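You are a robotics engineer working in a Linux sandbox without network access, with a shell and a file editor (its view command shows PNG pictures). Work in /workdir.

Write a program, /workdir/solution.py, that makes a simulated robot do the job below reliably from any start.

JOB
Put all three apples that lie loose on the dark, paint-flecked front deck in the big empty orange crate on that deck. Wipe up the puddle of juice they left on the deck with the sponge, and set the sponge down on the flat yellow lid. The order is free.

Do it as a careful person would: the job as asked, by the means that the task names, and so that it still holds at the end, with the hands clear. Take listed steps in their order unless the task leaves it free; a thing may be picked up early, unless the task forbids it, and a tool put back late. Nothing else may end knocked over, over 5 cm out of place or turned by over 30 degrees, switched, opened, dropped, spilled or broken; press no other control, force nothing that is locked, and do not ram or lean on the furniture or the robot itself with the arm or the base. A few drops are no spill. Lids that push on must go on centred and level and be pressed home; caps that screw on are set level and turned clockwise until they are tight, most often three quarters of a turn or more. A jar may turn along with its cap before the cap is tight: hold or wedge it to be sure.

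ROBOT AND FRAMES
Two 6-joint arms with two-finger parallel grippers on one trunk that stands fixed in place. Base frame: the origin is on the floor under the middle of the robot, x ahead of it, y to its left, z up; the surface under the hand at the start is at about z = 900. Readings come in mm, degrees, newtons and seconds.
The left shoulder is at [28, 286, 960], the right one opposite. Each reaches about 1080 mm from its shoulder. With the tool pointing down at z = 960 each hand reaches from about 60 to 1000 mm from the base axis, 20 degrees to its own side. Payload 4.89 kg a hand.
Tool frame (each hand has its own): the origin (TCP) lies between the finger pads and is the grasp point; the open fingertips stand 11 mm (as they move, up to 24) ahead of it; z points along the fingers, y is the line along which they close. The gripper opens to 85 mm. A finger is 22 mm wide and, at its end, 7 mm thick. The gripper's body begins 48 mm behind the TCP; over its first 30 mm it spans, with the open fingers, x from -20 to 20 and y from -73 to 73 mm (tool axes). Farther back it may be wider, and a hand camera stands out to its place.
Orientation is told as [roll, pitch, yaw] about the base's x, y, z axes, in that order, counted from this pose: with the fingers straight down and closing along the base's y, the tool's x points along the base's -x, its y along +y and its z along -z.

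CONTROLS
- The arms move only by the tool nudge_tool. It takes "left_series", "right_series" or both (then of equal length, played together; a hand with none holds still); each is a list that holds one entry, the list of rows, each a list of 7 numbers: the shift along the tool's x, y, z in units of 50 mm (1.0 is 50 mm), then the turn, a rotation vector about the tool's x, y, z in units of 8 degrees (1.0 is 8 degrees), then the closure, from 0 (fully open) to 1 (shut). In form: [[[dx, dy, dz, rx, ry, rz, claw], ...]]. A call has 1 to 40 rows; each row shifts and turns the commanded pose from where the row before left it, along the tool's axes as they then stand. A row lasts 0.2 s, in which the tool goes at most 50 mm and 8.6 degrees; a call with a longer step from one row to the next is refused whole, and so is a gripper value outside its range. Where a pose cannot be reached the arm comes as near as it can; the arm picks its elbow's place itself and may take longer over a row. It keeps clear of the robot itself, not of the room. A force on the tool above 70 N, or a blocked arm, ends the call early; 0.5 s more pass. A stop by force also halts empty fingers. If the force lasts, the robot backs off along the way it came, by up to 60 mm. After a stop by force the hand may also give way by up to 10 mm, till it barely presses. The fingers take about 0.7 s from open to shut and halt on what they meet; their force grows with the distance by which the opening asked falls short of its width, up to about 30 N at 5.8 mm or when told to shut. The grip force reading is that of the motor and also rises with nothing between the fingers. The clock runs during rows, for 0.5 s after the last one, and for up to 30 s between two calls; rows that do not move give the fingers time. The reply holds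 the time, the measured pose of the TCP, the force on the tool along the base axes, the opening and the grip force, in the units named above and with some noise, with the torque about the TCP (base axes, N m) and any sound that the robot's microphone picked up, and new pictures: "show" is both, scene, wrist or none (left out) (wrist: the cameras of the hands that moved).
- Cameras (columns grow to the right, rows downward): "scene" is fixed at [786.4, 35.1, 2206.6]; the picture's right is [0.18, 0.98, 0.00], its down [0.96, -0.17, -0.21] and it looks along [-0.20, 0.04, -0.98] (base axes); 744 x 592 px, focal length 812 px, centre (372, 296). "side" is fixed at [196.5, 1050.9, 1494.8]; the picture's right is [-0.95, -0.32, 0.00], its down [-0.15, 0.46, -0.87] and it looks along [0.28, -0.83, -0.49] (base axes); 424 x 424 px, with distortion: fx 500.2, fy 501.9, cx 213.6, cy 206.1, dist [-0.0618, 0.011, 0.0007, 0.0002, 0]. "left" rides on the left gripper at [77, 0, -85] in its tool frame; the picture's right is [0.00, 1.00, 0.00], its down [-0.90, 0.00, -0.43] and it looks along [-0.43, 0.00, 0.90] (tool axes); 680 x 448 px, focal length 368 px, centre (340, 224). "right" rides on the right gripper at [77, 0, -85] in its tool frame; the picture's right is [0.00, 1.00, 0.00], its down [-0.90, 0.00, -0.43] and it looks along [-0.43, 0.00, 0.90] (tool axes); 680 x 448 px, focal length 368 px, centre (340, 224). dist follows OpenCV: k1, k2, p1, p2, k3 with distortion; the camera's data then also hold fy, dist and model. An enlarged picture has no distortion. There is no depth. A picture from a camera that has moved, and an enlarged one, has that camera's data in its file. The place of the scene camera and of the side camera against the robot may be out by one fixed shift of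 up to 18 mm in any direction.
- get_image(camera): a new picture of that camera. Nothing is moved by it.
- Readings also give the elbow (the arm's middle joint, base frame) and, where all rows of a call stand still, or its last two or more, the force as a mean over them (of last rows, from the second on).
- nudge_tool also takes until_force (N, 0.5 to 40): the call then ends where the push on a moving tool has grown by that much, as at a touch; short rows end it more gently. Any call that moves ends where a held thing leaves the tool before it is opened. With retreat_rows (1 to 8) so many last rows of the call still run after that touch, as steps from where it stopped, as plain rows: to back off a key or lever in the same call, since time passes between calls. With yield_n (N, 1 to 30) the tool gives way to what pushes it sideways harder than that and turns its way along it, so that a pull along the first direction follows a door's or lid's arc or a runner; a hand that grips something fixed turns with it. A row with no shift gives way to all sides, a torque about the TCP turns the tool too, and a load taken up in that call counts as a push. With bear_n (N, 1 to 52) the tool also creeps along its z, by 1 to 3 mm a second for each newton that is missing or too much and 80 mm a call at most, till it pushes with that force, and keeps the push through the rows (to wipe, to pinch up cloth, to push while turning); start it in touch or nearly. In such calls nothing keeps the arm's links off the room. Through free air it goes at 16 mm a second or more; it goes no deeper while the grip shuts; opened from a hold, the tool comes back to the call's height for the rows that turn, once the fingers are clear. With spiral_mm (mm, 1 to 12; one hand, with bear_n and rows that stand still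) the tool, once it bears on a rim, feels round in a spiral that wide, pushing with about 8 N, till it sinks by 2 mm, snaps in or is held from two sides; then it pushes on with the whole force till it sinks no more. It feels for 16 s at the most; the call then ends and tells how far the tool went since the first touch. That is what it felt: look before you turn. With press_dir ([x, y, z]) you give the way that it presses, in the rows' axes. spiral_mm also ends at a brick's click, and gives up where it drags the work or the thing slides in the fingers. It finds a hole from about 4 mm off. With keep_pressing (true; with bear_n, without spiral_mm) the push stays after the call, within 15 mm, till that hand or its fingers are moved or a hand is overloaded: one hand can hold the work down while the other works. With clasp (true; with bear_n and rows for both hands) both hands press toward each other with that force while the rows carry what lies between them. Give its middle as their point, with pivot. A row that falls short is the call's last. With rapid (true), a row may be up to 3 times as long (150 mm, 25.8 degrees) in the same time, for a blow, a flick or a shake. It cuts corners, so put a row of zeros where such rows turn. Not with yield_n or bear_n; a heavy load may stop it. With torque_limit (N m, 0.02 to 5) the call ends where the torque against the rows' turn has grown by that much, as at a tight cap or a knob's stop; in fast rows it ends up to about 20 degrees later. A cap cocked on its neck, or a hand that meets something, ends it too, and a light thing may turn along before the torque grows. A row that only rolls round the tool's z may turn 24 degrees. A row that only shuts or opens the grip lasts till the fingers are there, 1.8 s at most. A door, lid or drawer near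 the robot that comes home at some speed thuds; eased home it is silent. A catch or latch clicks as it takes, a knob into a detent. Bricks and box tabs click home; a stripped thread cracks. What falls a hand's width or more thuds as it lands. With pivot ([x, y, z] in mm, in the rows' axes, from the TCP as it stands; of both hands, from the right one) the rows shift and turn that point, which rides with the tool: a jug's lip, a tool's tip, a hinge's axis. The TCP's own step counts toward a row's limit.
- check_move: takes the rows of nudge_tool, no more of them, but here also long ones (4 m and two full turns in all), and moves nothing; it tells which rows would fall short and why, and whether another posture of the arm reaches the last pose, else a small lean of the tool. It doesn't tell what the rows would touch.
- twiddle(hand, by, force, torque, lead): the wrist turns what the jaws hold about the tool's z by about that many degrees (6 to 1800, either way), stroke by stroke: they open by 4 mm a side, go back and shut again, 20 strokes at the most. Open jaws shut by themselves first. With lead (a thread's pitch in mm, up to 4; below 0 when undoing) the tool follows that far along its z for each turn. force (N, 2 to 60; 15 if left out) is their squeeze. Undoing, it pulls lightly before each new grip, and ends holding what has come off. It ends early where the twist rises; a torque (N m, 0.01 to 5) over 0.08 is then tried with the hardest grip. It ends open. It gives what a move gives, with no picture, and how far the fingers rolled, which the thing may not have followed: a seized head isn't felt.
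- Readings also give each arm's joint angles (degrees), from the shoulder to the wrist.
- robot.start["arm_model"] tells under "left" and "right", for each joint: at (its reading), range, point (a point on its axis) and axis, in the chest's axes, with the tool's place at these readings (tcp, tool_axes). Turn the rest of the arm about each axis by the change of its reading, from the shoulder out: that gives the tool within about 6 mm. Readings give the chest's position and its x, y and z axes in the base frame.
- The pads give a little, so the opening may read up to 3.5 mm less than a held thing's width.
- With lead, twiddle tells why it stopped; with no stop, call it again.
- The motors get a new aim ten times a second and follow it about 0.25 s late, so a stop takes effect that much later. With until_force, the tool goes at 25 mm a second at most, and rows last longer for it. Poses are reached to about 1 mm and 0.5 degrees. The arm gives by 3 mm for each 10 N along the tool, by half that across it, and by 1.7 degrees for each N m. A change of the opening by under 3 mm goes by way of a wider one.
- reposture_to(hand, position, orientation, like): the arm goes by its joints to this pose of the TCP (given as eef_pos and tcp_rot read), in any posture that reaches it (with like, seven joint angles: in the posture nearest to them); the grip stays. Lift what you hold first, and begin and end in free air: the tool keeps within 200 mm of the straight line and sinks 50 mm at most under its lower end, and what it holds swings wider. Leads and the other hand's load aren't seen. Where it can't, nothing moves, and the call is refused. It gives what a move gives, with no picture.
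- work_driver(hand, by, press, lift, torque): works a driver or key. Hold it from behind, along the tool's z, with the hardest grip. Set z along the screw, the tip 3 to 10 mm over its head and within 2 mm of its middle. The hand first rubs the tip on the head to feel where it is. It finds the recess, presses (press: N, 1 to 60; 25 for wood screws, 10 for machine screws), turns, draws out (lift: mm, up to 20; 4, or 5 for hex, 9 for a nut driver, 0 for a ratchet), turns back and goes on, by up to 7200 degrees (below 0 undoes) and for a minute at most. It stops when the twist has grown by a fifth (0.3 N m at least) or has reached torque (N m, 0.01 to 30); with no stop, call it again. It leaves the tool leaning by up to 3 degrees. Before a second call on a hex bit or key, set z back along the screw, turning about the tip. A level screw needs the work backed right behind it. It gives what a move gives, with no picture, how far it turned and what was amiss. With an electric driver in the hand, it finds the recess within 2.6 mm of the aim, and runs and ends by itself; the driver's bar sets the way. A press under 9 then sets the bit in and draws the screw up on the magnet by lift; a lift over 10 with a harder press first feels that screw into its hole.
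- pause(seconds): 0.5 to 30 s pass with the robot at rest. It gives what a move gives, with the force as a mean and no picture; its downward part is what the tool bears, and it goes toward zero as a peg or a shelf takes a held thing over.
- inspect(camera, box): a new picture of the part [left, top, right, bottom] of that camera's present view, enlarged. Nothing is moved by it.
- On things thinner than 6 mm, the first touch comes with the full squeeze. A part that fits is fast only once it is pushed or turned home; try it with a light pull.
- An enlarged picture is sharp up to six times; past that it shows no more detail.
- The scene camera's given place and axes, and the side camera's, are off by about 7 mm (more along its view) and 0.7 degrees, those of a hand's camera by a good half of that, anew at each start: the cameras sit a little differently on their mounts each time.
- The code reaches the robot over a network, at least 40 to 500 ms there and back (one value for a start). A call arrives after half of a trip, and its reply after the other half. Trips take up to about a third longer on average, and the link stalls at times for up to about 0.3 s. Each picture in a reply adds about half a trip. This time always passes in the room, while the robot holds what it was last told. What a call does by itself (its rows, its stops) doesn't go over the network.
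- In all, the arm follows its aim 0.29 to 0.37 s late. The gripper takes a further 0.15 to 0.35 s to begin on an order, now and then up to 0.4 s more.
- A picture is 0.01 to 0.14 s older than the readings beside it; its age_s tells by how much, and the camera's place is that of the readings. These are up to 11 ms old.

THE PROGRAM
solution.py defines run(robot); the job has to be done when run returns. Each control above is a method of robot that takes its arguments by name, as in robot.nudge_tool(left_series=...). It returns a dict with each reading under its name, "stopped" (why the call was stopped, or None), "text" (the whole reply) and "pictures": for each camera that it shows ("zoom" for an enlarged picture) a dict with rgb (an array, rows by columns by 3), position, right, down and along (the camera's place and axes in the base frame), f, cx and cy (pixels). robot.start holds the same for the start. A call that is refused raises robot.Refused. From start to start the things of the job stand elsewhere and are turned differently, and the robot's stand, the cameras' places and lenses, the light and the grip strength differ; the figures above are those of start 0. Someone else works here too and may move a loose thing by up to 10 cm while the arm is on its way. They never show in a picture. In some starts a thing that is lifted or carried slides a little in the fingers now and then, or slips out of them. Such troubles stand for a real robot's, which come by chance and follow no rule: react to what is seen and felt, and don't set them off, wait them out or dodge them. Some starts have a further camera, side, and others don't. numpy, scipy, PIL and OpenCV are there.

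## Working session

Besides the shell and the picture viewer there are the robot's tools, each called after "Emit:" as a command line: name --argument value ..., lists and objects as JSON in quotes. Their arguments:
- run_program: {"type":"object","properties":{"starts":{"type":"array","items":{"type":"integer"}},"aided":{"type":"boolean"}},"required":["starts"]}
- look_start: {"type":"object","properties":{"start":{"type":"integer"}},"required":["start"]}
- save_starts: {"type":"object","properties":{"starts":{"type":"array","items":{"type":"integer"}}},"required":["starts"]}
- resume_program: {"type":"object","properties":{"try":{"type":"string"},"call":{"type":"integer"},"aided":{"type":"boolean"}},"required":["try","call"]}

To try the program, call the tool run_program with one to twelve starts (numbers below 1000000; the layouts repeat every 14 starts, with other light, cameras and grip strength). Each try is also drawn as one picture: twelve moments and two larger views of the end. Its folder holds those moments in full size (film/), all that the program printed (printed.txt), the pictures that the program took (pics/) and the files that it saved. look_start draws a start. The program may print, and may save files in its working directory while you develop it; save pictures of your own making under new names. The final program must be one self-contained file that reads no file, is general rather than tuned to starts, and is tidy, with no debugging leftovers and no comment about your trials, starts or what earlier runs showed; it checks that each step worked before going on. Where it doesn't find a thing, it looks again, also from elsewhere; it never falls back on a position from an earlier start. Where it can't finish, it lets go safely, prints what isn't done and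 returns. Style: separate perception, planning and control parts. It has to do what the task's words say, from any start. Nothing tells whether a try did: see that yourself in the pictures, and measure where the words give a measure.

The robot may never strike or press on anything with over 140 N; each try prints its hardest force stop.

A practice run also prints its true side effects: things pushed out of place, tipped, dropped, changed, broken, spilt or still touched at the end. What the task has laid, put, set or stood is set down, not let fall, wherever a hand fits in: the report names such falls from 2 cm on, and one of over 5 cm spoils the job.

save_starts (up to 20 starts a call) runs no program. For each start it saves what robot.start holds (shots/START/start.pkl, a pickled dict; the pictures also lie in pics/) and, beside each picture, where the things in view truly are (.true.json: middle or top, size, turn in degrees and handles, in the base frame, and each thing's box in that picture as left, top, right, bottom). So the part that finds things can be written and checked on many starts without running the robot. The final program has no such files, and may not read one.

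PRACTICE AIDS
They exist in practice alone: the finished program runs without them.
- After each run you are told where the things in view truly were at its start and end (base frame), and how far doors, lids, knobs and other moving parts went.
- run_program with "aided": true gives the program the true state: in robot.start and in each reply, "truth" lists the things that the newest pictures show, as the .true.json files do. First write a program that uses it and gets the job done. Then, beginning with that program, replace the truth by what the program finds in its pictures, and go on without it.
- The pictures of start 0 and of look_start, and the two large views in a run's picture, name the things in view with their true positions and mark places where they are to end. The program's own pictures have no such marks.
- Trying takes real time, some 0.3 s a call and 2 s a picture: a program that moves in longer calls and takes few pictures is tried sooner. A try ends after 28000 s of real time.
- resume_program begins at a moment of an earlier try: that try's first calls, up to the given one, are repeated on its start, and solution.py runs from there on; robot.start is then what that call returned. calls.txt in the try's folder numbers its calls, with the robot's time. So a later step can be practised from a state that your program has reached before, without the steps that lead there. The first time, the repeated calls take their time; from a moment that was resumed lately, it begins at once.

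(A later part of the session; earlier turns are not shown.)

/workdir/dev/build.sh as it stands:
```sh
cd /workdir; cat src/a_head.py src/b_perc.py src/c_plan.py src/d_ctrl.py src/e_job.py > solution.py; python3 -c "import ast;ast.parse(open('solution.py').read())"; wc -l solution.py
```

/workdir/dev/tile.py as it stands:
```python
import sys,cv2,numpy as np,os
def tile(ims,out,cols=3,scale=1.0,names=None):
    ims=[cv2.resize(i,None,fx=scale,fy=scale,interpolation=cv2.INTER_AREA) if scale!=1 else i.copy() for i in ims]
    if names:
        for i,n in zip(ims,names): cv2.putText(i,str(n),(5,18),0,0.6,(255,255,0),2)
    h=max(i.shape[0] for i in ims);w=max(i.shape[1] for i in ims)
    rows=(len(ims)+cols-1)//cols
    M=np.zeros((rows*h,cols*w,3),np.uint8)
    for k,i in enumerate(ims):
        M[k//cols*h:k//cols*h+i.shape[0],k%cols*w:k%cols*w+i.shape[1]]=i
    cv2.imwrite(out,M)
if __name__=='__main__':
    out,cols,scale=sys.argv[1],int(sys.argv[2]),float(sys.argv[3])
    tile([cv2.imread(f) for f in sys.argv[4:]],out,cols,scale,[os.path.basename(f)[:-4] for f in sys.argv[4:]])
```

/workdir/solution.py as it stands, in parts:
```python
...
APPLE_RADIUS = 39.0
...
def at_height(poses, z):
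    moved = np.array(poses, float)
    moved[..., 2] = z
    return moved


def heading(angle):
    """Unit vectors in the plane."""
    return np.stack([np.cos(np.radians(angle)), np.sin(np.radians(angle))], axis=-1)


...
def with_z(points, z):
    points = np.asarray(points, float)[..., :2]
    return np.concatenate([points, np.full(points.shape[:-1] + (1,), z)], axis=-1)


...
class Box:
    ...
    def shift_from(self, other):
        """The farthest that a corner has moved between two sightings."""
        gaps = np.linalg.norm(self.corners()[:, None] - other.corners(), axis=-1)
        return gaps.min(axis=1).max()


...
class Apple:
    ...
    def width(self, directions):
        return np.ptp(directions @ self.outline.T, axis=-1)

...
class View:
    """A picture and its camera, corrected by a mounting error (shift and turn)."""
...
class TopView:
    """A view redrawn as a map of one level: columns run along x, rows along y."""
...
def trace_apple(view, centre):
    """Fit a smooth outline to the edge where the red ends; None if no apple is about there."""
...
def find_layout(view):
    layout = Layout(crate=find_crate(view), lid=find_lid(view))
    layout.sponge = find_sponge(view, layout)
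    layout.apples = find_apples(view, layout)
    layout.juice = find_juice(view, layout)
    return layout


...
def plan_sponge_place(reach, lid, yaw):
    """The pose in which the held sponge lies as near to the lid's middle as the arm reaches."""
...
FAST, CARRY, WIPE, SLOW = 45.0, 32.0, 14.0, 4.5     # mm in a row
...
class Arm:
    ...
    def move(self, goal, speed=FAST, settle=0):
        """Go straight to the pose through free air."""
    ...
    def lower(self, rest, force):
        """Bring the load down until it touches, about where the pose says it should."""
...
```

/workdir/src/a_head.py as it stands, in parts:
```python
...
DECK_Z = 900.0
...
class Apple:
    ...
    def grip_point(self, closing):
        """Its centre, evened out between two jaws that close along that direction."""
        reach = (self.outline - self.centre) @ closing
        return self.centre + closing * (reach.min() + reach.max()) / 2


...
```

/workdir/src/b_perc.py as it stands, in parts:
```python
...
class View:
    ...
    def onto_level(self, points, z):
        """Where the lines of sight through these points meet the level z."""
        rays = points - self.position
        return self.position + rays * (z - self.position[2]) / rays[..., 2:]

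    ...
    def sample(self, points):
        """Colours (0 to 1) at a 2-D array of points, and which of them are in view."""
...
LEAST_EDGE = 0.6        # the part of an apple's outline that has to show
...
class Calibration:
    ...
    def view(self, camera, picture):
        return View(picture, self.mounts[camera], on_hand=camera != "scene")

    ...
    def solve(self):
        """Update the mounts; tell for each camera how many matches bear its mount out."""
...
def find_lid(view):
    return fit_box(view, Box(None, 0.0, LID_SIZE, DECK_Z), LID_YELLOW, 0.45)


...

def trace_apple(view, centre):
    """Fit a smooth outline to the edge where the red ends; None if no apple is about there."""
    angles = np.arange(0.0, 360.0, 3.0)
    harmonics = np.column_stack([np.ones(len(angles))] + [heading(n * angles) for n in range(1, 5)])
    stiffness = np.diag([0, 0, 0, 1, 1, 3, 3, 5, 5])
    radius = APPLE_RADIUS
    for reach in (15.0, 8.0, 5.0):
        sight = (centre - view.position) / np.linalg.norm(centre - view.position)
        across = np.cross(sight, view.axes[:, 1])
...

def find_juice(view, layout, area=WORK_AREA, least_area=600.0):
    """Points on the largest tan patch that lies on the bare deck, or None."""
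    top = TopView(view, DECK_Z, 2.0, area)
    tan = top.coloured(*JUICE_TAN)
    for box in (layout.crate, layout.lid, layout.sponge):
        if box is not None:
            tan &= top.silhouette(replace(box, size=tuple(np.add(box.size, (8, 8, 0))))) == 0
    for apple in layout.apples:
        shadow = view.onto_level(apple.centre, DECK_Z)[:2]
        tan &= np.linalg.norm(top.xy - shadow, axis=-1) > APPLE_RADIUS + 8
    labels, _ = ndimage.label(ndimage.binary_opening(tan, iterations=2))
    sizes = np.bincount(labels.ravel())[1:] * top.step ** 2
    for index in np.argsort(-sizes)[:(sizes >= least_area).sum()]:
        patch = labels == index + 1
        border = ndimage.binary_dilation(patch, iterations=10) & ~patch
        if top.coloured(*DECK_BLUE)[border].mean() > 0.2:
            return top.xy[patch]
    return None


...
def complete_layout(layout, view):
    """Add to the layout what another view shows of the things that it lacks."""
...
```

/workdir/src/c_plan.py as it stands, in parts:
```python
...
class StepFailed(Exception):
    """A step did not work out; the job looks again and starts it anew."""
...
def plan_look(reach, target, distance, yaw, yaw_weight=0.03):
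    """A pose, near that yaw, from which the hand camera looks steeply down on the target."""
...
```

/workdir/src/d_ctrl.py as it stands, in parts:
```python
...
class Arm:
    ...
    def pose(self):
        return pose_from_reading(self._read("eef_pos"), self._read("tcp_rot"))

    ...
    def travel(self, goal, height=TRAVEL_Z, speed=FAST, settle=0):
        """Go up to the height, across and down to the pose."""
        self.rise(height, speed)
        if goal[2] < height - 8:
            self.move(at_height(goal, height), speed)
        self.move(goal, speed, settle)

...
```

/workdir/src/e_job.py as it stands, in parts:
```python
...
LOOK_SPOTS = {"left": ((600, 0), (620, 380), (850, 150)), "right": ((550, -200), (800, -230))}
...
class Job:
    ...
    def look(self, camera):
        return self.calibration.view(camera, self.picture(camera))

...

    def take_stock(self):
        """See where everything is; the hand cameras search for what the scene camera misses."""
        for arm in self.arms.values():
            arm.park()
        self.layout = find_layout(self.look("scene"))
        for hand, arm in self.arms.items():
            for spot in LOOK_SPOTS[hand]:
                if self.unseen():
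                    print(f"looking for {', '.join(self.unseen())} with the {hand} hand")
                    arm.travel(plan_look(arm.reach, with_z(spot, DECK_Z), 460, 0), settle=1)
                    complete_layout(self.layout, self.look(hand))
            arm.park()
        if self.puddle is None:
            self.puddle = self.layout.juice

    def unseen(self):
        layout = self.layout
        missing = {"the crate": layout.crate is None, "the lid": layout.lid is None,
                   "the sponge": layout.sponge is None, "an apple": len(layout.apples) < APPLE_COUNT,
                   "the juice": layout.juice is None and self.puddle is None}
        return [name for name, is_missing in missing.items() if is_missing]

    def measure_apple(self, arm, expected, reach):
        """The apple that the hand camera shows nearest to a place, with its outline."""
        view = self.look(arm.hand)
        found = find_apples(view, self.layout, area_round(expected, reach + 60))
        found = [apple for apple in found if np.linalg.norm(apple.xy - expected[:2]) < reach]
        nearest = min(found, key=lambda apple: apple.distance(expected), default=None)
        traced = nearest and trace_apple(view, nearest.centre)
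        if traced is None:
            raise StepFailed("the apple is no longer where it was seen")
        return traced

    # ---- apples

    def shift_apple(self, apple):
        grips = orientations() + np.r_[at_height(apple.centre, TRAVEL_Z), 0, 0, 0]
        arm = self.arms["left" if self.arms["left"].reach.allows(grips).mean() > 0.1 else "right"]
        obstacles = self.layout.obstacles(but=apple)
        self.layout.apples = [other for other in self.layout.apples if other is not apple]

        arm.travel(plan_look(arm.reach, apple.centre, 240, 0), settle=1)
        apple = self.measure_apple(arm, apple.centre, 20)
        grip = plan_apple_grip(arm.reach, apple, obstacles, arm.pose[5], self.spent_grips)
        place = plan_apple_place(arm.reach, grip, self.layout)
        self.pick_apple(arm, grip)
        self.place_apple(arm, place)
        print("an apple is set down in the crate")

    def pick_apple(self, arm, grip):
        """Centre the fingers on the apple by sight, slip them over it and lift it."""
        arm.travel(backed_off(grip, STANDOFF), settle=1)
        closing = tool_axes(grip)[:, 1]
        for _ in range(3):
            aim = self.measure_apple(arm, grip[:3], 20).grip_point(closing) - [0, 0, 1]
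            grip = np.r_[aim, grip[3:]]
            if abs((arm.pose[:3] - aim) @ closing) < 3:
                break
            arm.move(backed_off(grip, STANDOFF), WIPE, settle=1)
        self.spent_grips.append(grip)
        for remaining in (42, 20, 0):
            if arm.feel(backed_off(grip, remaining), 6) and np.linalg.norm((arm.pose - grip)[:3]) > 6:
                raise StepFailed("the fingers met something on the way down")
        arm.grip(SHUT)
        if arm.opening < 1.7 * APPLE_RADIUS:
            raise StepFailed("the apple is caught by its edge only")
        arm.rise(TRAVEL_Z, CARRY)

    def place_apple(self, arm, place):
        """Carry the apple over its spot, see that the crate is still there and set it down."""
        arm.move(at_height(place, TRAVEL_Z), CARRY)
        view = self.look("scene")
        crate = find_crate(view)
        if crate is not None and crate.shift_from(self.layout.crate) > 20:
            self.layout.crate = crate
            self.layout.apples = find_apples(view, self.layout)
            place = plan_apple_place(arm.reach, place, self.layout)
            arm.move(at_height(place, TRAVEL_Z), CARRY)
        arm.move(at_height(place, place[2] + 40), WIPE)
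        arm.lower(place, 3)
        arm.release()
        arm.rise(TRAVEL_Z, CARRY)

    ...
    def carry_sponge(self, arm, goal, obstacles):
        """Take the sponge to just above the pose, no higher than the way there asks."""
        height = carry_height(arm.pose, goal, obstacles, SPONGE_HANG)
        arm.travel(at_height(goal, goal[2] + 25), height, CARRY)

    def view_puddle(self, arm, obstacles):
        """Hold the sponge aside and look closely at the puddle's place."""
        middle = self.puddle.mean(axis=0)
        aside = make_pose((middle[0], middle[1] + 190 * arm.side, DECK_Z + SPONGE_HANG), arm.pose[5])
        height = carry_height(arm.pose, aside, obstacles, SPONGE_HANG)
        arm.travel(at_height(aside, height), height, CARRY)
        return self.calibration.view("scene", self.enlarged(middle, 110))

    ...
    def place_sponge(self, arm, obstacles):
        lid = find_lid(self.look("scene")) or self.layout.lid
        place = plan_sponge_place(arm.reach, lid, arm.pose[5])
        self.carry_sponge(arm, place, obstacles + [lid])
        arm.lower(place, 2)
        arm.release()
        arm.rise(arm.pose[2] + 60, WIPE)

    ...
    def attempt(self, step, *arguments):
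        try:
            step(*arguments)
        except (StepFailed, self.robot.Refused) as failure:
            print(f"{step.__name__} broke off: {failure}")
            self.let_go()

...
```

```bash
cd /workdir && cat > dev/ttrace.py <<'E'
import sys,json,cv2,numpy as np
sys.path.insert(0,'/workdir')
import solution as S
np.set_printoptions(precision=1,suppress=True)
def load(f,mount):
    p=json.load(open(f[:-4]+'.json')); p={k:np.array(v) if isinstance(v,list) else v for k,v in p.items()}; p['rgb']=cv2.imread(f)[...,::-1]
    return S.View(p,np.array(mount),True)
m1=[5.05,-1.45,-10.22,0.66,-0.71,-0.44]; m8=[1.75,0.13,6.5,0.36,0.04,-0.04]
C=[('007_start1',m1,(24,27),(550,-51)),('007_start1',m1,(48,52),(654,-48)),('007_start1',m1,(71,75),(837,-15)),
   ('007_start8',m8,(24,28),(514,52)),('007_start8',m8,(48,52),(627,50)),('007_start8',m8,(70,74),(769,60))]
rng=np.random.default_rng(0)
if __name__=='__main__':
  for r,m,ns,xy in C:
    for n in ns:
        v=load(f'runs/{r}/pics/{n:03d}_left.png',m); c=np.array([*xy,937.])
        ref=S.trace_apple(v,c)
        line=f'{r} {n} ref {ref.centre-c} w {ref.width(v.axes[:,0]):.1f} |'
        for d in (4,8,12,16,20,25,30,40,50,60,80,100):
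            good=bad=0
            for a in np.arange(0,360,15):
                t=S.trace_apple(v,c+S.with_z(d*S.heading(a),0))
                if t is None: continue
                if np.linalg.norm(t.centre-ref.centre)<0.6: good+=1
                elif np.linalg.norm(t.xy-c[:2]-d*S.heading(a))<16 and np.linalg.norm(t.xy-c[:2])<70: bad+=1
            line+=f' {d}:{good}/{bad}'
        print(line)
E
python3 dev/ttrace.py
```

```text
007_start1 24 ref [0.5 1.6 0. ] w 84.0 | 4:24/0 8:24/0 12:24/0 16:24/0 20:24/0 25:24/0 30:14/0 40:0/0 50:0/0 60:0/0 80:0/0 100:0/0
007_start1 27 ref [3.3 1.5 0. ] w 85.8 | 4:24/0 8:24/0 12:24/0 16:24/0 20:24/0 25:23/0 30:12/0 40:1/0 50:0/0 60:0/0 80:0/0 100:0/0
007_start1 48 ref [-1.2 -0.9  0. ] w 76.5 | 4:24/0 8:24/0 12:24/0 16:24/0 20:24/0 25:12/0 30:1/0 40:0/0 50:0/0 60:0/0 80:0/0 100:0/0
007_start1 52 ref [-0.8 -4.3  0. ] w 75.0 | 4:24/0 8:24/0 12:24/0 16:24/0 20:24/0 25:24/0 30:2/0 40:0/0 50:0/0 60:0/0 80:0/0 100:0/0
007_start1 71 ref [-1.  -0.7  0. ] w 76.1 | 4:24/0 8:24/0 12:24/0 16:24/0 20:24/0 25:21/0 30:2/0 40:0/0 50:0/0 60:0/0 80:0/0 100:0/0
007_start1 75 ref [-2.5 -2.   0. ] w 74.6 | 4:24/0 8:24/0 12:24/0 16:24/0 20:24/0 25:17/0 30:1/0 40:0/0 50:0/0 60:0/0 80:0/0 100:0/0
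007_start8 24 ref [-0.4 -2.   0. ] w 84.3 | 4:24/0 8:24/0 12:24/0 16:24/0 20:24/0 25:24/0 30:16/0 40:0/0 50:0/0 60:0/0 80:0/0 100:0/0
007_start8 28 ref [ 0.1 -4.   0. ] w 87.0 | 4:24/0 8:24/0 12:24/0 16:24/0 20:24/0 25:22/0 30:11/0 40:0/0 50:0/0 60:0/0 80:0/0 100:0/0
007_start8 48 ref [-0.1 -0.2  0. ] w 75.9 | 4:24/0 8:24/0 12:24/0 16:24/0 20:24/0 25:14/0 30:1/0 40:0/0 50:0/0 60:0/0 80:0/0 100:0/0
007_start8 52 ref [-2.1 -3.6  0. ] w 72.4 | 4:24/0 8:24/0 12:24/0 16:24/0 20:24/0 25:24/0 30:9/0 40:0/0 50:0/0 60:0/0 80:0/0 100:0/0
007_start8 70 ref [-1.6 -0.7  0. ] w 77.1 | 4:24/0 8:24/0 12:24/0 16:24/0 20:24/0 25:20/0 30:1/0 40:0/0 50:0/0 60:0/0 80:0/0 100:0/0
007_start8 74 ref [ 1.6 -2.9  0. ] w 76.3 | 4:24/0 8:24/0 12:24/0 16:24/0 20:24/0 25:24/0 30:9/0 40:0/0 50:0/0 60:0/0 80:0/0 100:0/0
```

```bash
cd /workdir && cat > dev/taside.py <<'E'
import sys,pickle,cv2,numpy as np
sys.path.insert(0,'/workdir'); sys.path.insert(0,'/workdir/dev')
import solution as S
from tile import tile
ims=[]
for n in range(14):
    st=pickle.load(open(f'shots/{n}/start.pkl','rb'))
    v=S.View(st['pictures']['scene'],np.zeros(6)); L=S.find_layout(v)
    top=S.TopView(v,900,3.0,((250,1200),(-750,850)))
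    im=np.ascontiguousarray((top.rgb[...,::-1]*255).astype(np.uint8))
    P=lambda p: tuple(int(x) for x in (np.array(p[:2])-top.origin)/3)
    m=L.juice.mean(0); cv2.circle(im,P(m),4,(255,255,255),2); cv2.circle(im,P(m+[0,-190]),15,(255,0,255),2)
    ims.append(np.ascontiguousarray(np.rot90(im,2).transpose(1,0,2)))
tile(ims,'/tmp/t.png',3,1,list(range(14)))
E
python3 dev/taside.py
```

```text
(no output)
```

View /tmp/t.png

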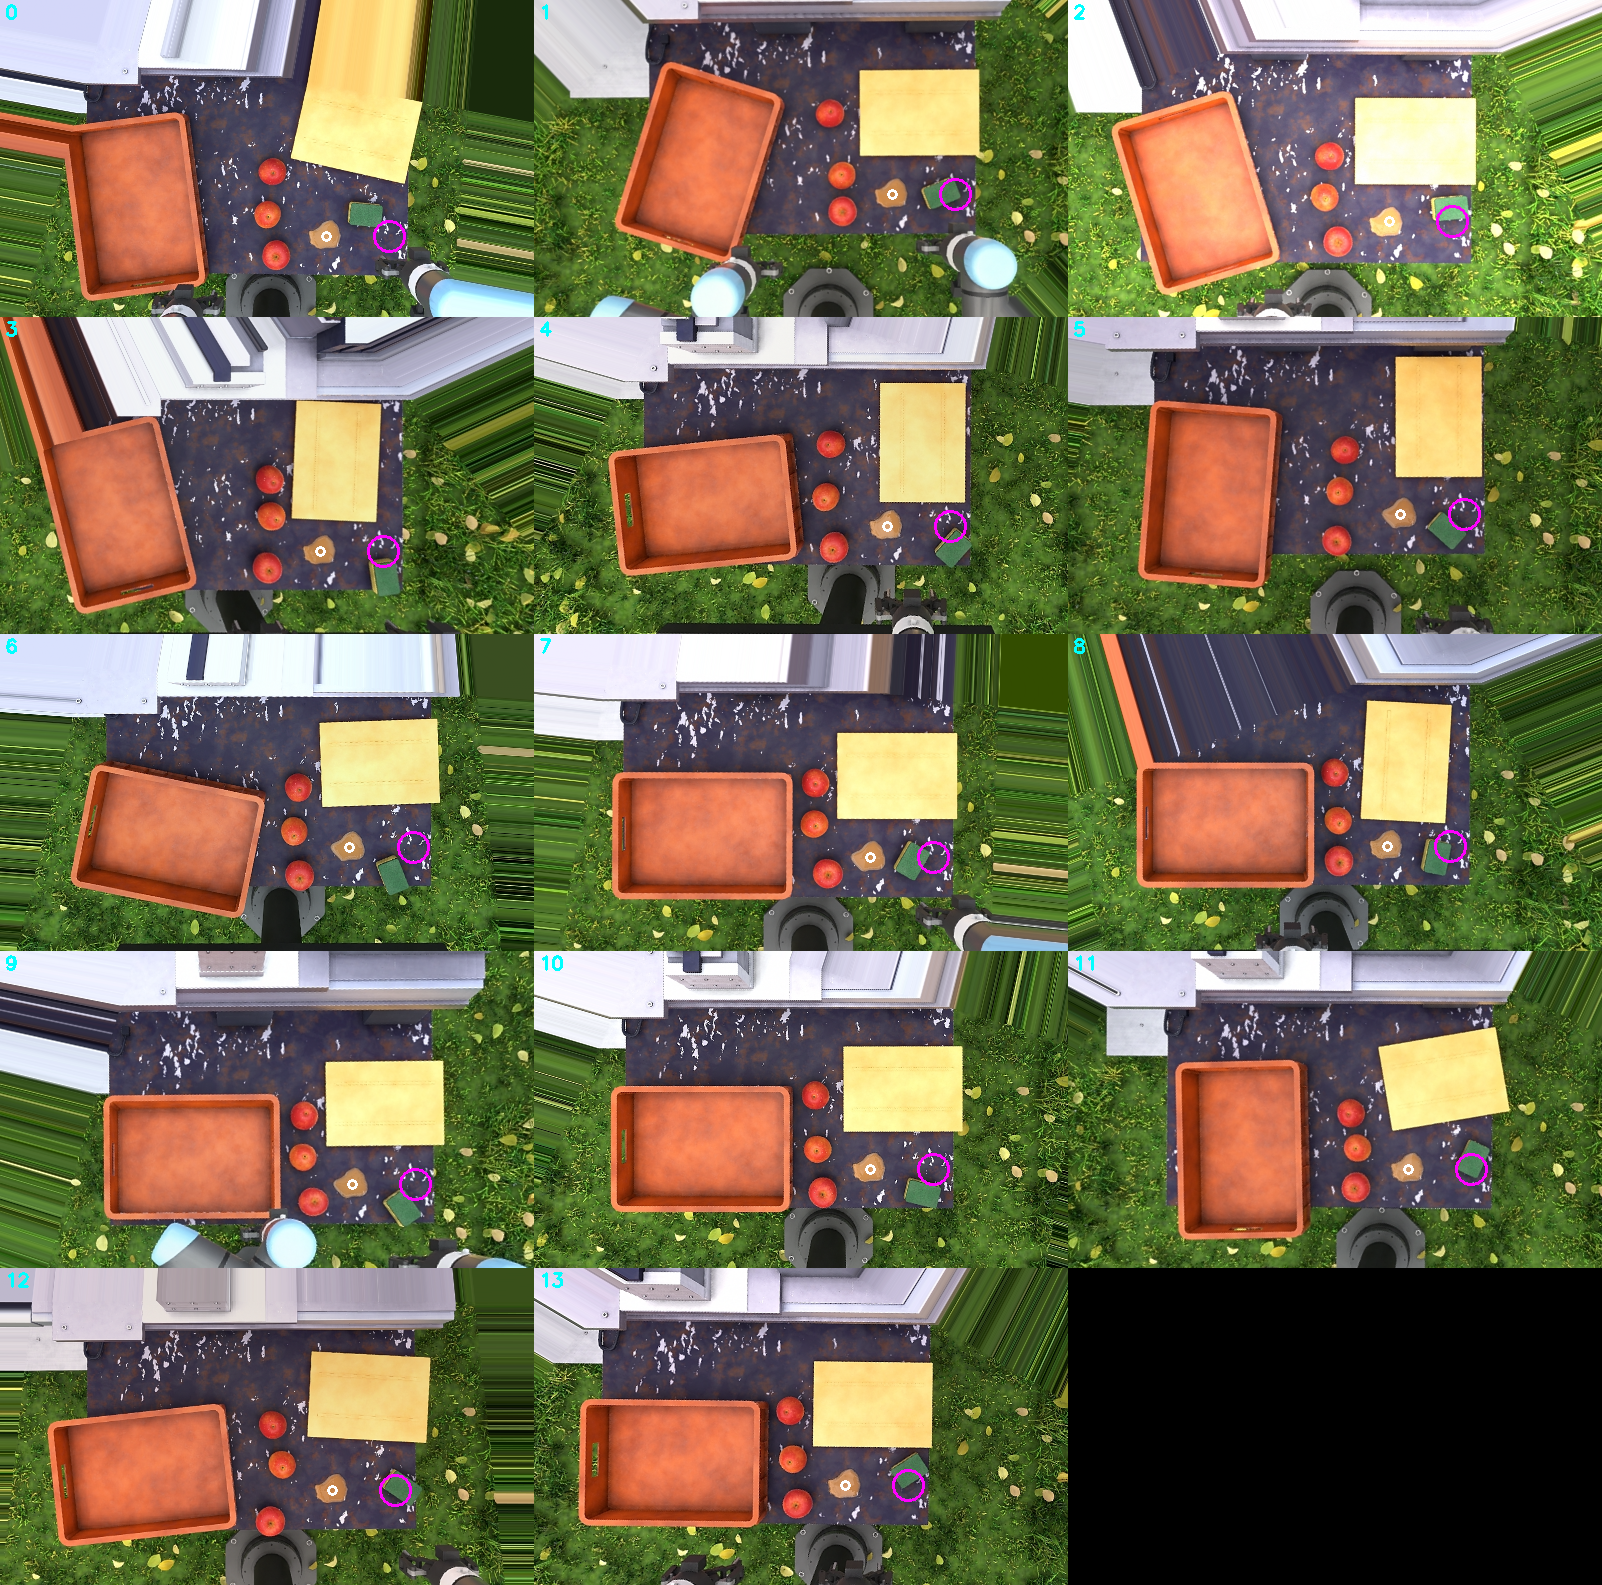

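```bash
cd /workdir && python3 - <<'E'
p='src/e_job.py'; s=open(p).read()
def rep(a,b):
    global s
    assert s.count(a)==1,a
    s=s.replace(a,b)
a=s.index('    def take_stock'); b=s.index('    def unseen')
s=s[:a]+'''    def take_stock(self):
        """See where everything is; the hand cameras search for what the scene camera misses."""
        for arm in self.arms.values():
            self.attempt(arm.park)
        self.layout = find_layout(self.look("scene"))
        for arm in self.arms.values():
            self.attempt(self.search, arm)
            self.attempt(arm.park)
        if self.puddle is None:
            self.puddle = self.layout.juice

    def search(self, arm):
        for spot in LOOK_SPOTS[arm.hand]:
            if self.unseen():
                print(f"looking for {', '.join(self.unseen())} with the {arm.hand} hand")
                arm.travel(plan_look(arm.reach, with_z(spot, DECK_Z), 460, 0), settle=1)
                complete_layout(self.layout, self.look(arm.hand))

'''+s[b:]
a=s.index('    def measure_apple'); b=s.index('    # ---- apples')
s=s[:a]+'''    def measure_apple(self, arm, expected, reach):
        """The apple that the hand camera shows within reach of a place, with its outline."""
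        apple = trace_apple(self.look(arm.hand), expected)
        if apple is None or np.linalg.norm(apple.xy - expected[:2]) > reach:
            raise StepFailed("the apple is no longer where it was seen")
        return apple

'''+s[b:]
rep("apple = self.measure_apple(arm, apple.centre, 20)","apple = self.measure_apple(arm, apple.centre, 25)")
rep('''            aim = self.measure_apple(arm, grip[:3], 20).grip_point(closing) - [0, 0, 1]
            grip = np.r_[aim, grip[3:]]
            if abs((arm.pose[:3] - aim) @ closing) < 3:
''','''            aim = self.measure_apple(arm, centre, 11).grip_point(closing)
            grip = np.r_[grip[:3] + closing * ((aim - centre - grip[:3] + planned) @ closing), grip[3:]]
            if abs((arm.pose - grip)[:3] @ closing) < 3:
''')
open(p,'w').write(s)
E
grep -n "centre - \[0, 0, 1\]" src/*.py
```

```text
src/c_plan.py:90:    poses[:, :3] = apple.centre - [0, 0, 1]
```

```bash
cd /workdir && python3 - <<'E'
p='src/b_perc.py'; s=open(p).read()
def rep(a,b):
    global s
    assert s.count(a)==1,a
    s=s.replace(a,b)
a=s.index('def trace_apple'); b=s.index('def find_juice')
s=s[:a]+'''def trace_apple(view, expected, tolerance):
    """Fit a smooth outline to the edge where the red ends; None if no apple is about there."""
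    angles = np.arange(0.0, 360.0, 3.0)
    harmonics = np.column_stack([np.ones(len(angles))] + [heading(n * angles) for n in range(1, 5)])
    stiffness = np.diag([0, 0, 0, 0.1, 0.1, 0.3, 0.3, 0.5, 0.5])
    middle, radius = expected, APPLE_RADIUS
    for reach in (15.0, 8.0, 5.0):
        sight = (middle - view.position) / np.linalg.norm(middle - view.position)
        across = np.cross(sight, view.axes[:, 1])
        across /= np.linalg.norm(across)
        spokes = heading(angles) @ np.array([across, np.cross(sight, across)])
        radii = np.arange(radius - reach, radius + reach + 1, 0.2)
        colours, seen = view.sample(middle + spokes[:, None] * radii[:, None])
        fall = -ndimage.gaussian_filter1d(colours[..., 0] - colours[..., 1], 3, axis=1, order=1)
        edge, strength = radii[fall.argmax(axis=1)], fall.max(axis=1) * seen.all(axis=1)
        weights = trust = np.clip(strength / (np.percentile(strength, 70) + 1e-6), 0.01, 1) ** 2
        for scale in (4.0, 2.0, 1.0, 0.7, 0.7):
            weighted = harmonics.T * weights
            terms = np.linalg.solve(weighted @ harmonics + stiffness * reach, weighted @ edge)
            misfit = harmonics @ terms - edge
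            weights = trust / (1 + (misfit / scale) ** 2) ** 2
        outline = middle + spokes * (harmonics @ terms)[:, None]
        middle, radius = middle + terms[1:3] @ spokes[[0, len(angles) // 4]], terms[0]
        if abs(radius - APPLE_RADIUS) > 9:
            return None
    on_edge = (np.abs(misfit) < 1.0) & (strength > 0.008)
    if on_edge.mean() < LEAST_EDGE or np.linalg.norm(middle - expected) > tolerance:
        return None
    centre, distance = view.onto_level(middle, expected[2]), np.linalg.norm(middle - view.position)
    return Apple(centre, centre + (outline - middle) * distance / np.hypot(distance, radius))


'''+s[b:]
open(p,'w').write(s)

p='src/e_job.py'; s=open(p).read()
a=s.index('    def measure_apple'); b=s.index('    # ---- apples')
s=s[:a]+'''    def measure_apple(self, arm, expected, tolerance):
        apple = trace_apple(self.look(arm.hand), expected, tolerance)
        if apple is None:
            raise StepFailed("the apple is no longer where it was seen")
        return apple

'''+s[b:]
rep('''            aim = self.measure_apple(arm, centre, 11).grip_point(closing)
            grip = np.r_[grip[:3] + closing * ((aim - centre - grip[:3] + planned) @ closing), grip[3:]]
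''','''            aim = self.measure_apple(arm, grip[:3], 12).grip_point(closing)
            grip = grip + np.r_[closing * ((aim - grip[:3]) @ closing), 0, 0, 0]
''')
rep('''        arm.move(at_height(place, place[2] + 40), WIPE)
        arm.lower(place, 3)
''','''        arm.lower(place, 3)
''')
rep("middle[1] + 190 * arm.side","middle[1] + 175 * arm.side")
rep('''        lid = find_lid(self.look("scene")) or self.layout.lid
        place = plan_sponge_place(arm.reach, lid, arm.pose[5])
        self.carry_sponge(arm, place, obstacles + [lid])
        arm.lower(place, 2)
''','''        """Carry the sponge over the lid, see that the lid is still there and set it down."""
        lid = None
        for _ in range(3):
            seen = find_lid(self.look("scene")) or lid or self.layout.lid
            if lid is not None and seen.shift_from(lid) < 20:
                break
            lid = seen
            place = plan_sponge_place(arm.reach, lid, arm.pose[5])
            self.carry_sponge(arm, place, obstacles + [lid])
        arm.lower(place, 2)
''')
open(p,'w').write(s)

p='dev/logwrap.py'; s=open(p).read()
open(p,'w').write(s)
p='dev/ttrace.py'; s=open(p).read()
s=s.replace("S.trace_apple(v,c)","S.trace_apple(v,c,12)").replace("S.heading(a),0))","S.heading(a),0),25)")
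open(p,'w').write(s)
E
sh dev/build.sh; python3 dev/ttrace.py; cat dev/logwrap.py >> solution.py
```

```text
1080 solution.py
007_start1 24 ref [0.5 1.6 0. ] w 83.9 | 4:24/0 8:24/0 12:24/0 16:24/0 20:24/0 25:12/0 30:0/0 40:0/0 50:0/0 60:0/0 80:0/0 100:0/0
007_start1 27 ref [3.3 1.5 0. ] w 85.1 | 4:24/0 8:24/0 12:24/0 16:24/0 20:24/0 25:16/0 30:1/0 40:0/0 50:0/0 60:0/0 80:0/0 100:0/0
007_start1 48 ref [-1.2 -0.9  0. ] w 76.5 | 4:24/0 8:24/0 12:24/0 16:24/0 20:24/0 25:12/0 30:0/0 40:0/0 50:0/0 60:0/0 80:0/0 100:0/0
007_start1 52 ref [-0.8 -4.3  0. ] w 75.9 | 4:24/0 8:24/0 12:24/0 16:24/0 20:24/0 25:11/0 30:0/0 40:0/0 50:0/0 60:0/0 80:0/0 100:0/0
007_start1 71 ref [-1.  -0.7  0. ] w 76.0 | 4:24/0 8:24/0 12:24/0 16:24/0 20:24/0 25:11/0 30:0/0 40:0/0 50:0/0 60:0/0 80:0/0 100:0/0
007_start1 75 ref [-2.5 -2.   0. ] w 74.8 | 4:24/0 8:24/0 12:24/0 16:24/0 20:24/0 25:12/0 30:0/0 40:0/0 50:0/0 60:0/0 80:0/0 100:0/0
007_start8 24 ref [-0.4 -2.   0. ] w 84.3 | 4:24/0 8:24/0 12:24/0 16:24/0 20:24/0 25:11/0 30:0/0 40:0/0 50:0/0 60:0/0 80:0/0 100:0/0
007_start8 28 ref [ 0.1 -4.   0. ] w 86.5 | 4:24/0 8:24/0 12:24/0 16:24/0 20:24/0 25:12/0 30:0/0 40:0/0 50:0/0 60:0/0 80:0/0 100:0/0
007_start8 48 ref [-0.1 -0.2  0. ] w 75.9 | 4:24/0 8:24/0 12:24/0 16:24/0 20:24/0 25:5/0 30:0/0 40:0/0 50:0/0 60:0/0 80:0/0 100:0/0
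007_start8 52 ref [-2.1 -3.6  0. ] w 73.4 | 4:24/0 8:24/0 12:24/0 16:24/0 20:24/0 25:14/0 30:0/0 40:0/0 50:0/0 60:0/0 80:0/0 100:0/0
007_start8 70 ref [-1.6 -0.7  0. ] w 77.1 | 4:24/0 8:24/0 12:24/0 16:24/0 20:24/0 25:11/0 30:0/0 40:0/0 50:0/0 60:0/0 80:0/0 100:0/0
007_start8 74 ref [ 1.6 -2.9  0. ] w 77.3 | 4:24/0 8:24/0 12:24/0 16:24/0 20:24/0 25:17/0 30:2/0 40:0/0 50:0/0 60:0/0 80:0/0 100:0/0
```

Emit:
run_program --starts '[2,3,4,5,6,7,9,10,11,12,13,14]'

```text
start 2: the program ran to its end; ended at 236 s after 108 calls; force stops 0; side effects: none; picture: runs/008_start2/film.png
truly, at the start (base frame, mm): apple middle [500.0, 49.0, 938.0], turned 90.0 degrees; crate middle [639.0, 446.0, 950.0], turned -163.0 degrees; apple middle [624.0, 86.0, 936.0], turned 91.0 degrees; apple middle [745.0, 73.0, 936.0], turned 169.0 degrees; sponge middle [595.0, -279.0, 916.0]; crate lid middle [790.0, -180.0, 907.0], turned 90.0 degrees
truly, at the end (base frame, mm): apple middle [641.0, 450.0, 945.0], turned 89.0 degrees; crate middle [639.0, 446.0, 950.0], turned -163.0 degrees; apple middle [758.0, 485.0, 943.0], turned 91.0 degrees; apple middle [525.0, 491.0, 943.0], turned -160.0 degrees; sponge middle [789.0, -181.0, 930.0]; crate lid middle [790.0, -180.0, 907.0], turned 90.0 degrees
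cameras calibrated, matches: {'scene': 211, 'left': 600, 'right': 492}
an apple is set down in the crate
an apple is set down in the crate
an apple is set down in the crate
a round of wiping took juice off 6859 mm2
a round of wiping took juice off 7370 mm2
a round of wiping took juice off 0 mm2
the sponge is set down on the lid
the job is done

start 3: the program ran to its end; ended at 226 s after 110 calls; force stops 0; side effects: none; picture: runs/008_start3/film.png
truly, at the start (base frame, mm): apple middle [466.0, 73.0, 938.0], turned 79.0 degrees; crate middle [634.0, 505.0, 950.0], turned 14.0 degrees; apple middle [612.0, 56.0, 936.0], turned -160.0 degrees; apple middle [719.0, 60.0, 936.0], turned 90.0 degrees; sponge middle [427.0, -283.0, 916.0]; crate lid middle [771.0, -143.0, 907.0], turned 178.0 degrees
truly, at the end (base frame, mm): apple middle [634.0, 506.0, 945.0], turned 79.0 degrees; crate middle [634.0, 505.0, 950.0], turned 14.0 degrees; apple middle [743.0, 478.0, 943.0], turned -160.0 degrees; apple middle [554.0, 405.0, 943.0], turned 1.0 degrees; sponge middle [772.0, -147.0, 930.0]; crate lid middle [771.0, -143.0, 907.0], turned 178.0 degrees
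cameras calibrated, matches: {'scene': 333, 'left': 760, 'right': 418}
an apple is set down in the crate
an apple is set down in the crate
an apple is set down in the crate
a round of wiping took juice off 7019 mm2
a round of wiping took juice off 7045 mm2
a round of wiping took juice off 0 mm2
the sponge is set down on the lid
the job is done

start 4: the program ran to its end; ended at 260 s after 110 calls; force stops 0; side effects: none; picture: runs/008_start4/film.png
truly, at the start (base frame, mm): apple middle [500.0, -51.0, 938.0], turned 90.0 degrees; crate middle [632.0, 304.0, 950.0], turned 96.0 degrees; apple middle [642.0, -23.0, 936.0], turned -167.0 degrees; apple middle [794.0, -37.0, 936.0], turned -15.0 degrees; sponge middle [491.0, -396.0, 916.0]; crate lid middle [799.0, -305.0, 907.0], turned 0.0 degrees
truly, at the end (base frame, mm): apple middle [629.0, 300.0, 945.0], turned 90.0 degrees; crate middle [632.0, 304.0, 950.0], turned 96.0 degrees; apple middle [595.0, 421.0, 943.0], turned -168.0 degrees; apple middle [644.0, 180.0, 943.0], turned -14.0 degrees; sponge middle [799.0, -306.0, 930.0]; crate lid middle [799.0, -305.0, 907.0], turned 0.0 degrees
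cameras calibrated, matches: {'scene': 172, 'left': 271, 'right': 583}
an apple is set down in the crate
an apple is set down in the crate
an apple is set down in the crate
a round of wiping took juice off 7072 mm2
a round of wiping took juice off 5742 mm2
a round of wiping took juice off 0 mm2
the sponge is set down on the lid
the job is done

start 5: the program ran to its end; ended at 256 s after 111 calls; force stops 0; side effects: none; picture: runs/008_start5/film.png
truly, at the start (base frame, mm): apple middle [528.0, 34.0, 938.0], turned -51.0 degrees; crate middle [665.0, 384.0, 950.0], turned -5.0 degrees; apple middle [667.0, 27.0, 936.0], turned 49.0 degrees; apple middle [788.0, 11.0, 936.0], turned 180.0 degrees; sponge middle [553.0, -284.0, 916.0]; crate lid middle [885.0, -263.0, 907.0], turned 0.0 degrees
truly, at the end (base frame, mm): apple middle [667.0, 380.0, 945.0], turned -51.0 degrees; crate middle [665.0, 384.0, 950.0], turned -5.0 degrees; apple middle [793.0, 396.0, 943.0], turned 48.0 degrees; apple middle [541.0, 368.0, 943.0], turned 120.0 degrees; sponge middle [883.0, -264.0, 930.0]; crate lid middle [885.0, -263.0, 907.0], turned 0.0 degrees
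cameras calibrated, matches: {'scene': 420, 'left': 494, 'right': 815}
an apple is set down in the crate
an apple is set down in the crate
an apple is set down in the crate
a round of wiping took juice off 7057 mm2
a round of wiping took juice off 6570 mm2
a round of wiping took juice off 0 mm2
the sponge is set down on the lid
the job is done

start 6: the program ran to its end; ended at 228 s after 107 calls; force stops 0; side effects: none; picture: runs/008_start6/film.png
truly, at the start (base frame, mm): apple middle [484.0, -50.0, 938.0], turned 156.0 degrees; crate middle [601.0, 319.0, 950.0], turned -101.0 degrees; apple middle [606.0, -35.0, 936.0], turned 63.0 degrees; apple middle [736.0, -46.0, 936.0], turned -110.0 degrees; sponge middle [472.0, -327.0, 916.0]; crate lid middle [806.0, -291.0, 907.0], turned 92.0 degrees
truly, at the end (base frame, mm): apple middle [600.0, 318.0, 945.0], turned 155.0 degrees; crate middle [601.0, 319.0, 950.0], turned -101.0 degrees; apple middle [626.0, 441.0, 943.0], turned 93.0 degrees; apple middle [631.0, 212.0, 943.0], turned -139.0 degrees; sponge middle [807.0, -292.0, 930.0]; crate lid middle [806.0, -291.0, 907.0], turned 92.0 degrees
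cameras calibrated, matches: {'scene': 72, 'left': 229, 'right': 421}
an apple is set down in the crate
an apple is set down in the crate
an apple is set down in the crate
a round of wiping took juice off 7161 mm2
a round of wiping took juice off 6997 mm2
a round of wiping took juice off 0 mm2
the sponge is set down on the lid
the job is done

start 7: the program ran to its end; ended at 256 s after 114 calls; force stops 0; side effects: none; picture: runs/008_start7/film.png
truly, at the start (base frame, mm): apple middle [510.0, -24.0, 938.0], turned 5.0 degrees; crate middle [625.0, 322.0, 950.0], turned 90.0 degrees; apple middle [650.0, 13.0, 936.0], turned 163.0 degrees; apple middle [769.0, 10.0, 936.0], turned 90.0 degrees; sponge middle [543.0, -271.0, 916.0]; crate lid middle [790.0, -230.0, 907.0], turned 90.0 degrees
truly, at the end (base frame, mm): apple middle [629.0, 324.0, 945.0], turned 5.0 degrees; crate middle [625.0, 322.0, 950.0], turned 90.0 degrees; apple middle [655.0, 472.0, 943.0], turned 162.0 degrees; apple middle [702.0, 221.0, 943.0], turned 2.0 degrees; sponge middle [791.0, -231.0, 930.0]; crate lid middle [790.0, -230.0, 907.0], turned 90.0 degrees
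cameras calibrated, matches: {'scene': 128, 'left': 146, 'right': 350}
an apple is set down in the crate
an apple is set down in the crate
an apple is set down in the crate
a round of wiping took juice off 7121 mm2
a round of wiping took juice off 6981 mm2
a round of wiping took juice off 0 mm2
the sponge is set down on the lid
the job is done

start 9: the program ran to its end; ended at 266 s after 117 calls; force stops 0; side effects: none; picture: runs/008_start9/film.png
truly, at the start (base frame, mm): apple middle [446.0, -75.0, 938.0], turned -6.0 degrees; crate middle [575.0, 272.0, 950.0], turned 90.0 degrees; apple middle [578.0, -50.0, 936.0], turned 90.0 degrees; apple middle [701.0, -55.0, 936.0], turned 91.0 degrees; sponge middle [425.0, -345.0, 916.0]; crate lid middle [739.0, -299.0, 907.0], turned -90.0 degrees
truly, at the end (base frame, mm): apple middle [576.0, 271.0, 945.0], turned -6.0 degrees; crate middle [575.0, 272.0, 950.0], turned 90.0 degrees; apple middle [547.0, 396.0, 943.0], turned 91.0 degrees; apple middle [650.0, 172.0, 943.0], turned 31.0 degrees; sponge middle [740.0, -299.0, 930.0]; crate lid middle [739.0, -299.0, 907.0], turned -90.0 degrees
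cameras calibrated, matches: {'scene': 95, 'left': 156, 'right': 257}
an apple is set down in the crate
an apple is set down in the crate
an apple is set down in the crate
a round of wiping took juice off 7133 mm2
a round of wiping took juice off 7378 mm2
a round of wiping took juice off 0 mm2
the sponge is set down on the lid
the job is done

start 10: the program ran to its end; ended at 266 s after 111 calls; force stops 0; side effects: none; picture: runs/008_start10/film.png
truly, at the start (base frame, mm): apple middle [491.0, -12.0, 938.0], turned -67.0 degrees; crate middle [625.0, 322.0, 950.0], turned 90.0 degrees; apple middle [612.0, 5.0, 936.0], turned -59.0 degrees; apple middle [769.0, 10.0, 936.0], turned 90.0 degrees; sponge middle [481.0, -303.0, 916.0]; crate lid middle [787.0, -247.0, 907.0], turned -90.0 degrees
truly, at the end (base frame, mm): apple middle [622.0, 323.0, 945.0], turned -66.0 degrees; crate middle [625.0, 322.0, 950.0], turned 90.0 degrees; apple middle [625.0, 449.0, 943.0], turned -59.0 degrees; apple middle [701.0, 219.0, 943.0], turned 30.0 degrees; sponge middle [786.0, -248.0, 930.0]; crate lid middle [787.0, -247.0, 907.0], turned -90.0 degrees
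cameras calibrated, matches: {'scene': 167, 'left': 304, 'right': 464}
an apple is set down in the crate
an apple is set down in the crate
an apple is set down in the crate
a round of wiping took juice off 7024 mm2
a round of wiping took juice off 6193 mm2
a round of wiping took juice off 0 mm2
the sponge is set down on the lid
the job is done

start 11: the program ran to its end; ended at 264 s after 108 calls; force stops 0; side effects: none; picture: runs/008_start11/film.png
truly, at the start (base frame, mm): apple middle [500.0, -1.0, 938.0], turned 90.0 degrees; crate middle [611.0, 317.0, 950.0], turned 2.0 degrees; apple middle [612.0, -1.0, 936.0], turned -85.0 degrees; apple middle [714.0, 18.0, 936.0], turned 99.0 degrees; sponge middle [582.0, -341.0, 916.0]; crate lid middle [817.0, -254.0, 907.0], turned -80.0 degrees
truly, at the end (base frame, mm): apple middle [613.0, 320.0, 945.0], turned 89.0 degrees; crate middle [611.0, 317.0, 950.0], turned 2.0 degrees; apple middle [740.0, 324.0, 943.0], turned -85.0 degrees; apple middle [509.0, 391.0, 943.0], turned -170.0 degrees; sponge middle [819.0, -254.0, 930.0]; crate lid middle [817.0, -254.0, 907.0], turned -80.0 degrees
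cameras calibrated, matches: {'scene': 443, 'left': 725, 'right': 553}
an apple is set down in the crate
an apple is set down in the crate
an apple is set down in the crate
a round of wiping took juice off 7083 mm2
a round of wiping took juice off 6032 mm2
a round of wiping took juice off 0 mm2
the sponge is set down on the lid
the job is done

start 12: the program ran to its end; ended at 263 s after 107 calls; force stops 0; side effects: none; picture: runs/008_start12/film.png
truly, at the start (base frame, mm): apple middle [469.0, 36.0, 938.0], turned -156.0 degrees; crate middle [613.0, 391.0, 950.0], turned -84.0 degrees; apple middle [627.0, 0.0, 936.0], turned 90.0 degrees; apple middle [745.0, 26.0, 936.0], turned 117.0 degrees; sponge middle [558.0, -352.0, 916.0]; crate lid middle [824.0, -258.0, 907.0], turned 87.0 degrees
truly, at the end (base frame, mm): apple middle [609.0, 392.0, 945.0], turned -157.0 degrees; crate middle [613.0, 391.0, 950.0], turned -84.0 degrees; apple middle [577.0, 514.0, 943.0], turned 121.0 degrees; apple middle [698.0, 300.0, 943.0], turned 91.0 degrees; sponge middle [826.0, -258.0, 930.0]; crate lid middle [824.0, -258.0, 907.0], turned 87.0 degrees
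cameras calibrated, matches: {'scene': 223, 'left': 570, 'right': 656}
an apple is set down in the crate
an apple is set down in the crate
an apple is set down in the crate
a round of wiping took juice off 7009 mm2
a round of wiping took juice off 7149 mm2
a round of wiping took juice off 0 mm2
the sponge is set down on the lid
the job is done

start 13: the program ran to its end; ended at 275 s after 108 calls; force stops 0; side effects: none; picture: runs/008_start13/film.png
truly, at the start (base frame, mm): apple middle [503.0, 32.0, 938.0], turned 4.0 degrees; crate middle [625.0, 372.0, 950.0], turned 90.0 degrees; apple middle [627.0, 50.0, 936.0], turned 90.0 degrees; apple middle [769.0, 60.0, 936.0], turned 90.0 degrees; sponge middle [598.0, -290.0, 916.0]; crate lid middle [790.0, -180.0, 907.0], turned 90.0 degrees
truly, at the end (base frame, mm): apple middle [628.0, 372.0, 945.0], turned 3.0 degrees; crate middle [625.0, 372.0, 950.0], turned 90.0 degrees; apple middle [602.0, 493.0, 943.0], turned 90.0 degrees; apple middle [701.0, 268.0, 943.0], turned 0.0 degrees; sponge middle [789.0, -180.0, 930.0]; crate lid middle [790.0, -180.0, 907.0], turned 90.0 degrees
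cameras calibrated, matches: {'scene': 84, 'left': 360, 'right': 449}
an apple is set down in the crate
an apple is set down in the crate
an apple is set down in the crate
a round of wiping took juice off 7005 mm2
a round of wiping took juice off 6231 mm2
a round of wiping took juice off 0 mm2
the sponge is set down on the lid
the job is done

start 14: the program ran to its end; ended at 270 s after 108 calls; force stops 0; side effects: none; picture: runs/008_start14/film.png
truly, at the start (base frame, mm): apple middle [450.0, -1.0, 938.0], turned 90.0 degrees; crate middle [594.0, 402.0, 950.0], turned -171.0 degrees; apple middle [566.0, 27.0, 936.0], turned -166.0 degrees; apple middle [693.0, 15.0, 936.0], turned 175.0 degrees; sponge middle [568.0, -265.0, 916.0]; crate lid middle [820.0, -237.0, 907.0], turned 78.0 degrees
truly, at the end (base frame, mm): apple middle [594.0, 406.0, 945.0], turned 89.0 degrees; crate middle [594.0, 402.0, 950.0], turned -171.0 degrees; apple middle [720.0, 423.0, 943.0], turned -167.0 degrees; apple middle [473.0, 384.0, 943.0], turned -123.0 degrees; sponge middle [819.0, -238.0, 930.0]; crate lid middle [820.0, -237.0, 907.0], turned 78.0 degrees
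cameras calibrated, matches: {'scene': 518, 'left': 787, 'right': 1007}
an apple is set down in the crate
an apple is set down in the crate
an apple is set down in the crate
a round of wiping took juice off 7049 mm2
a round of wiping took juice off 6324 mm2
a round of wiping took juice off 0 mm2
the sponge is set down on the lid
the job is done
```

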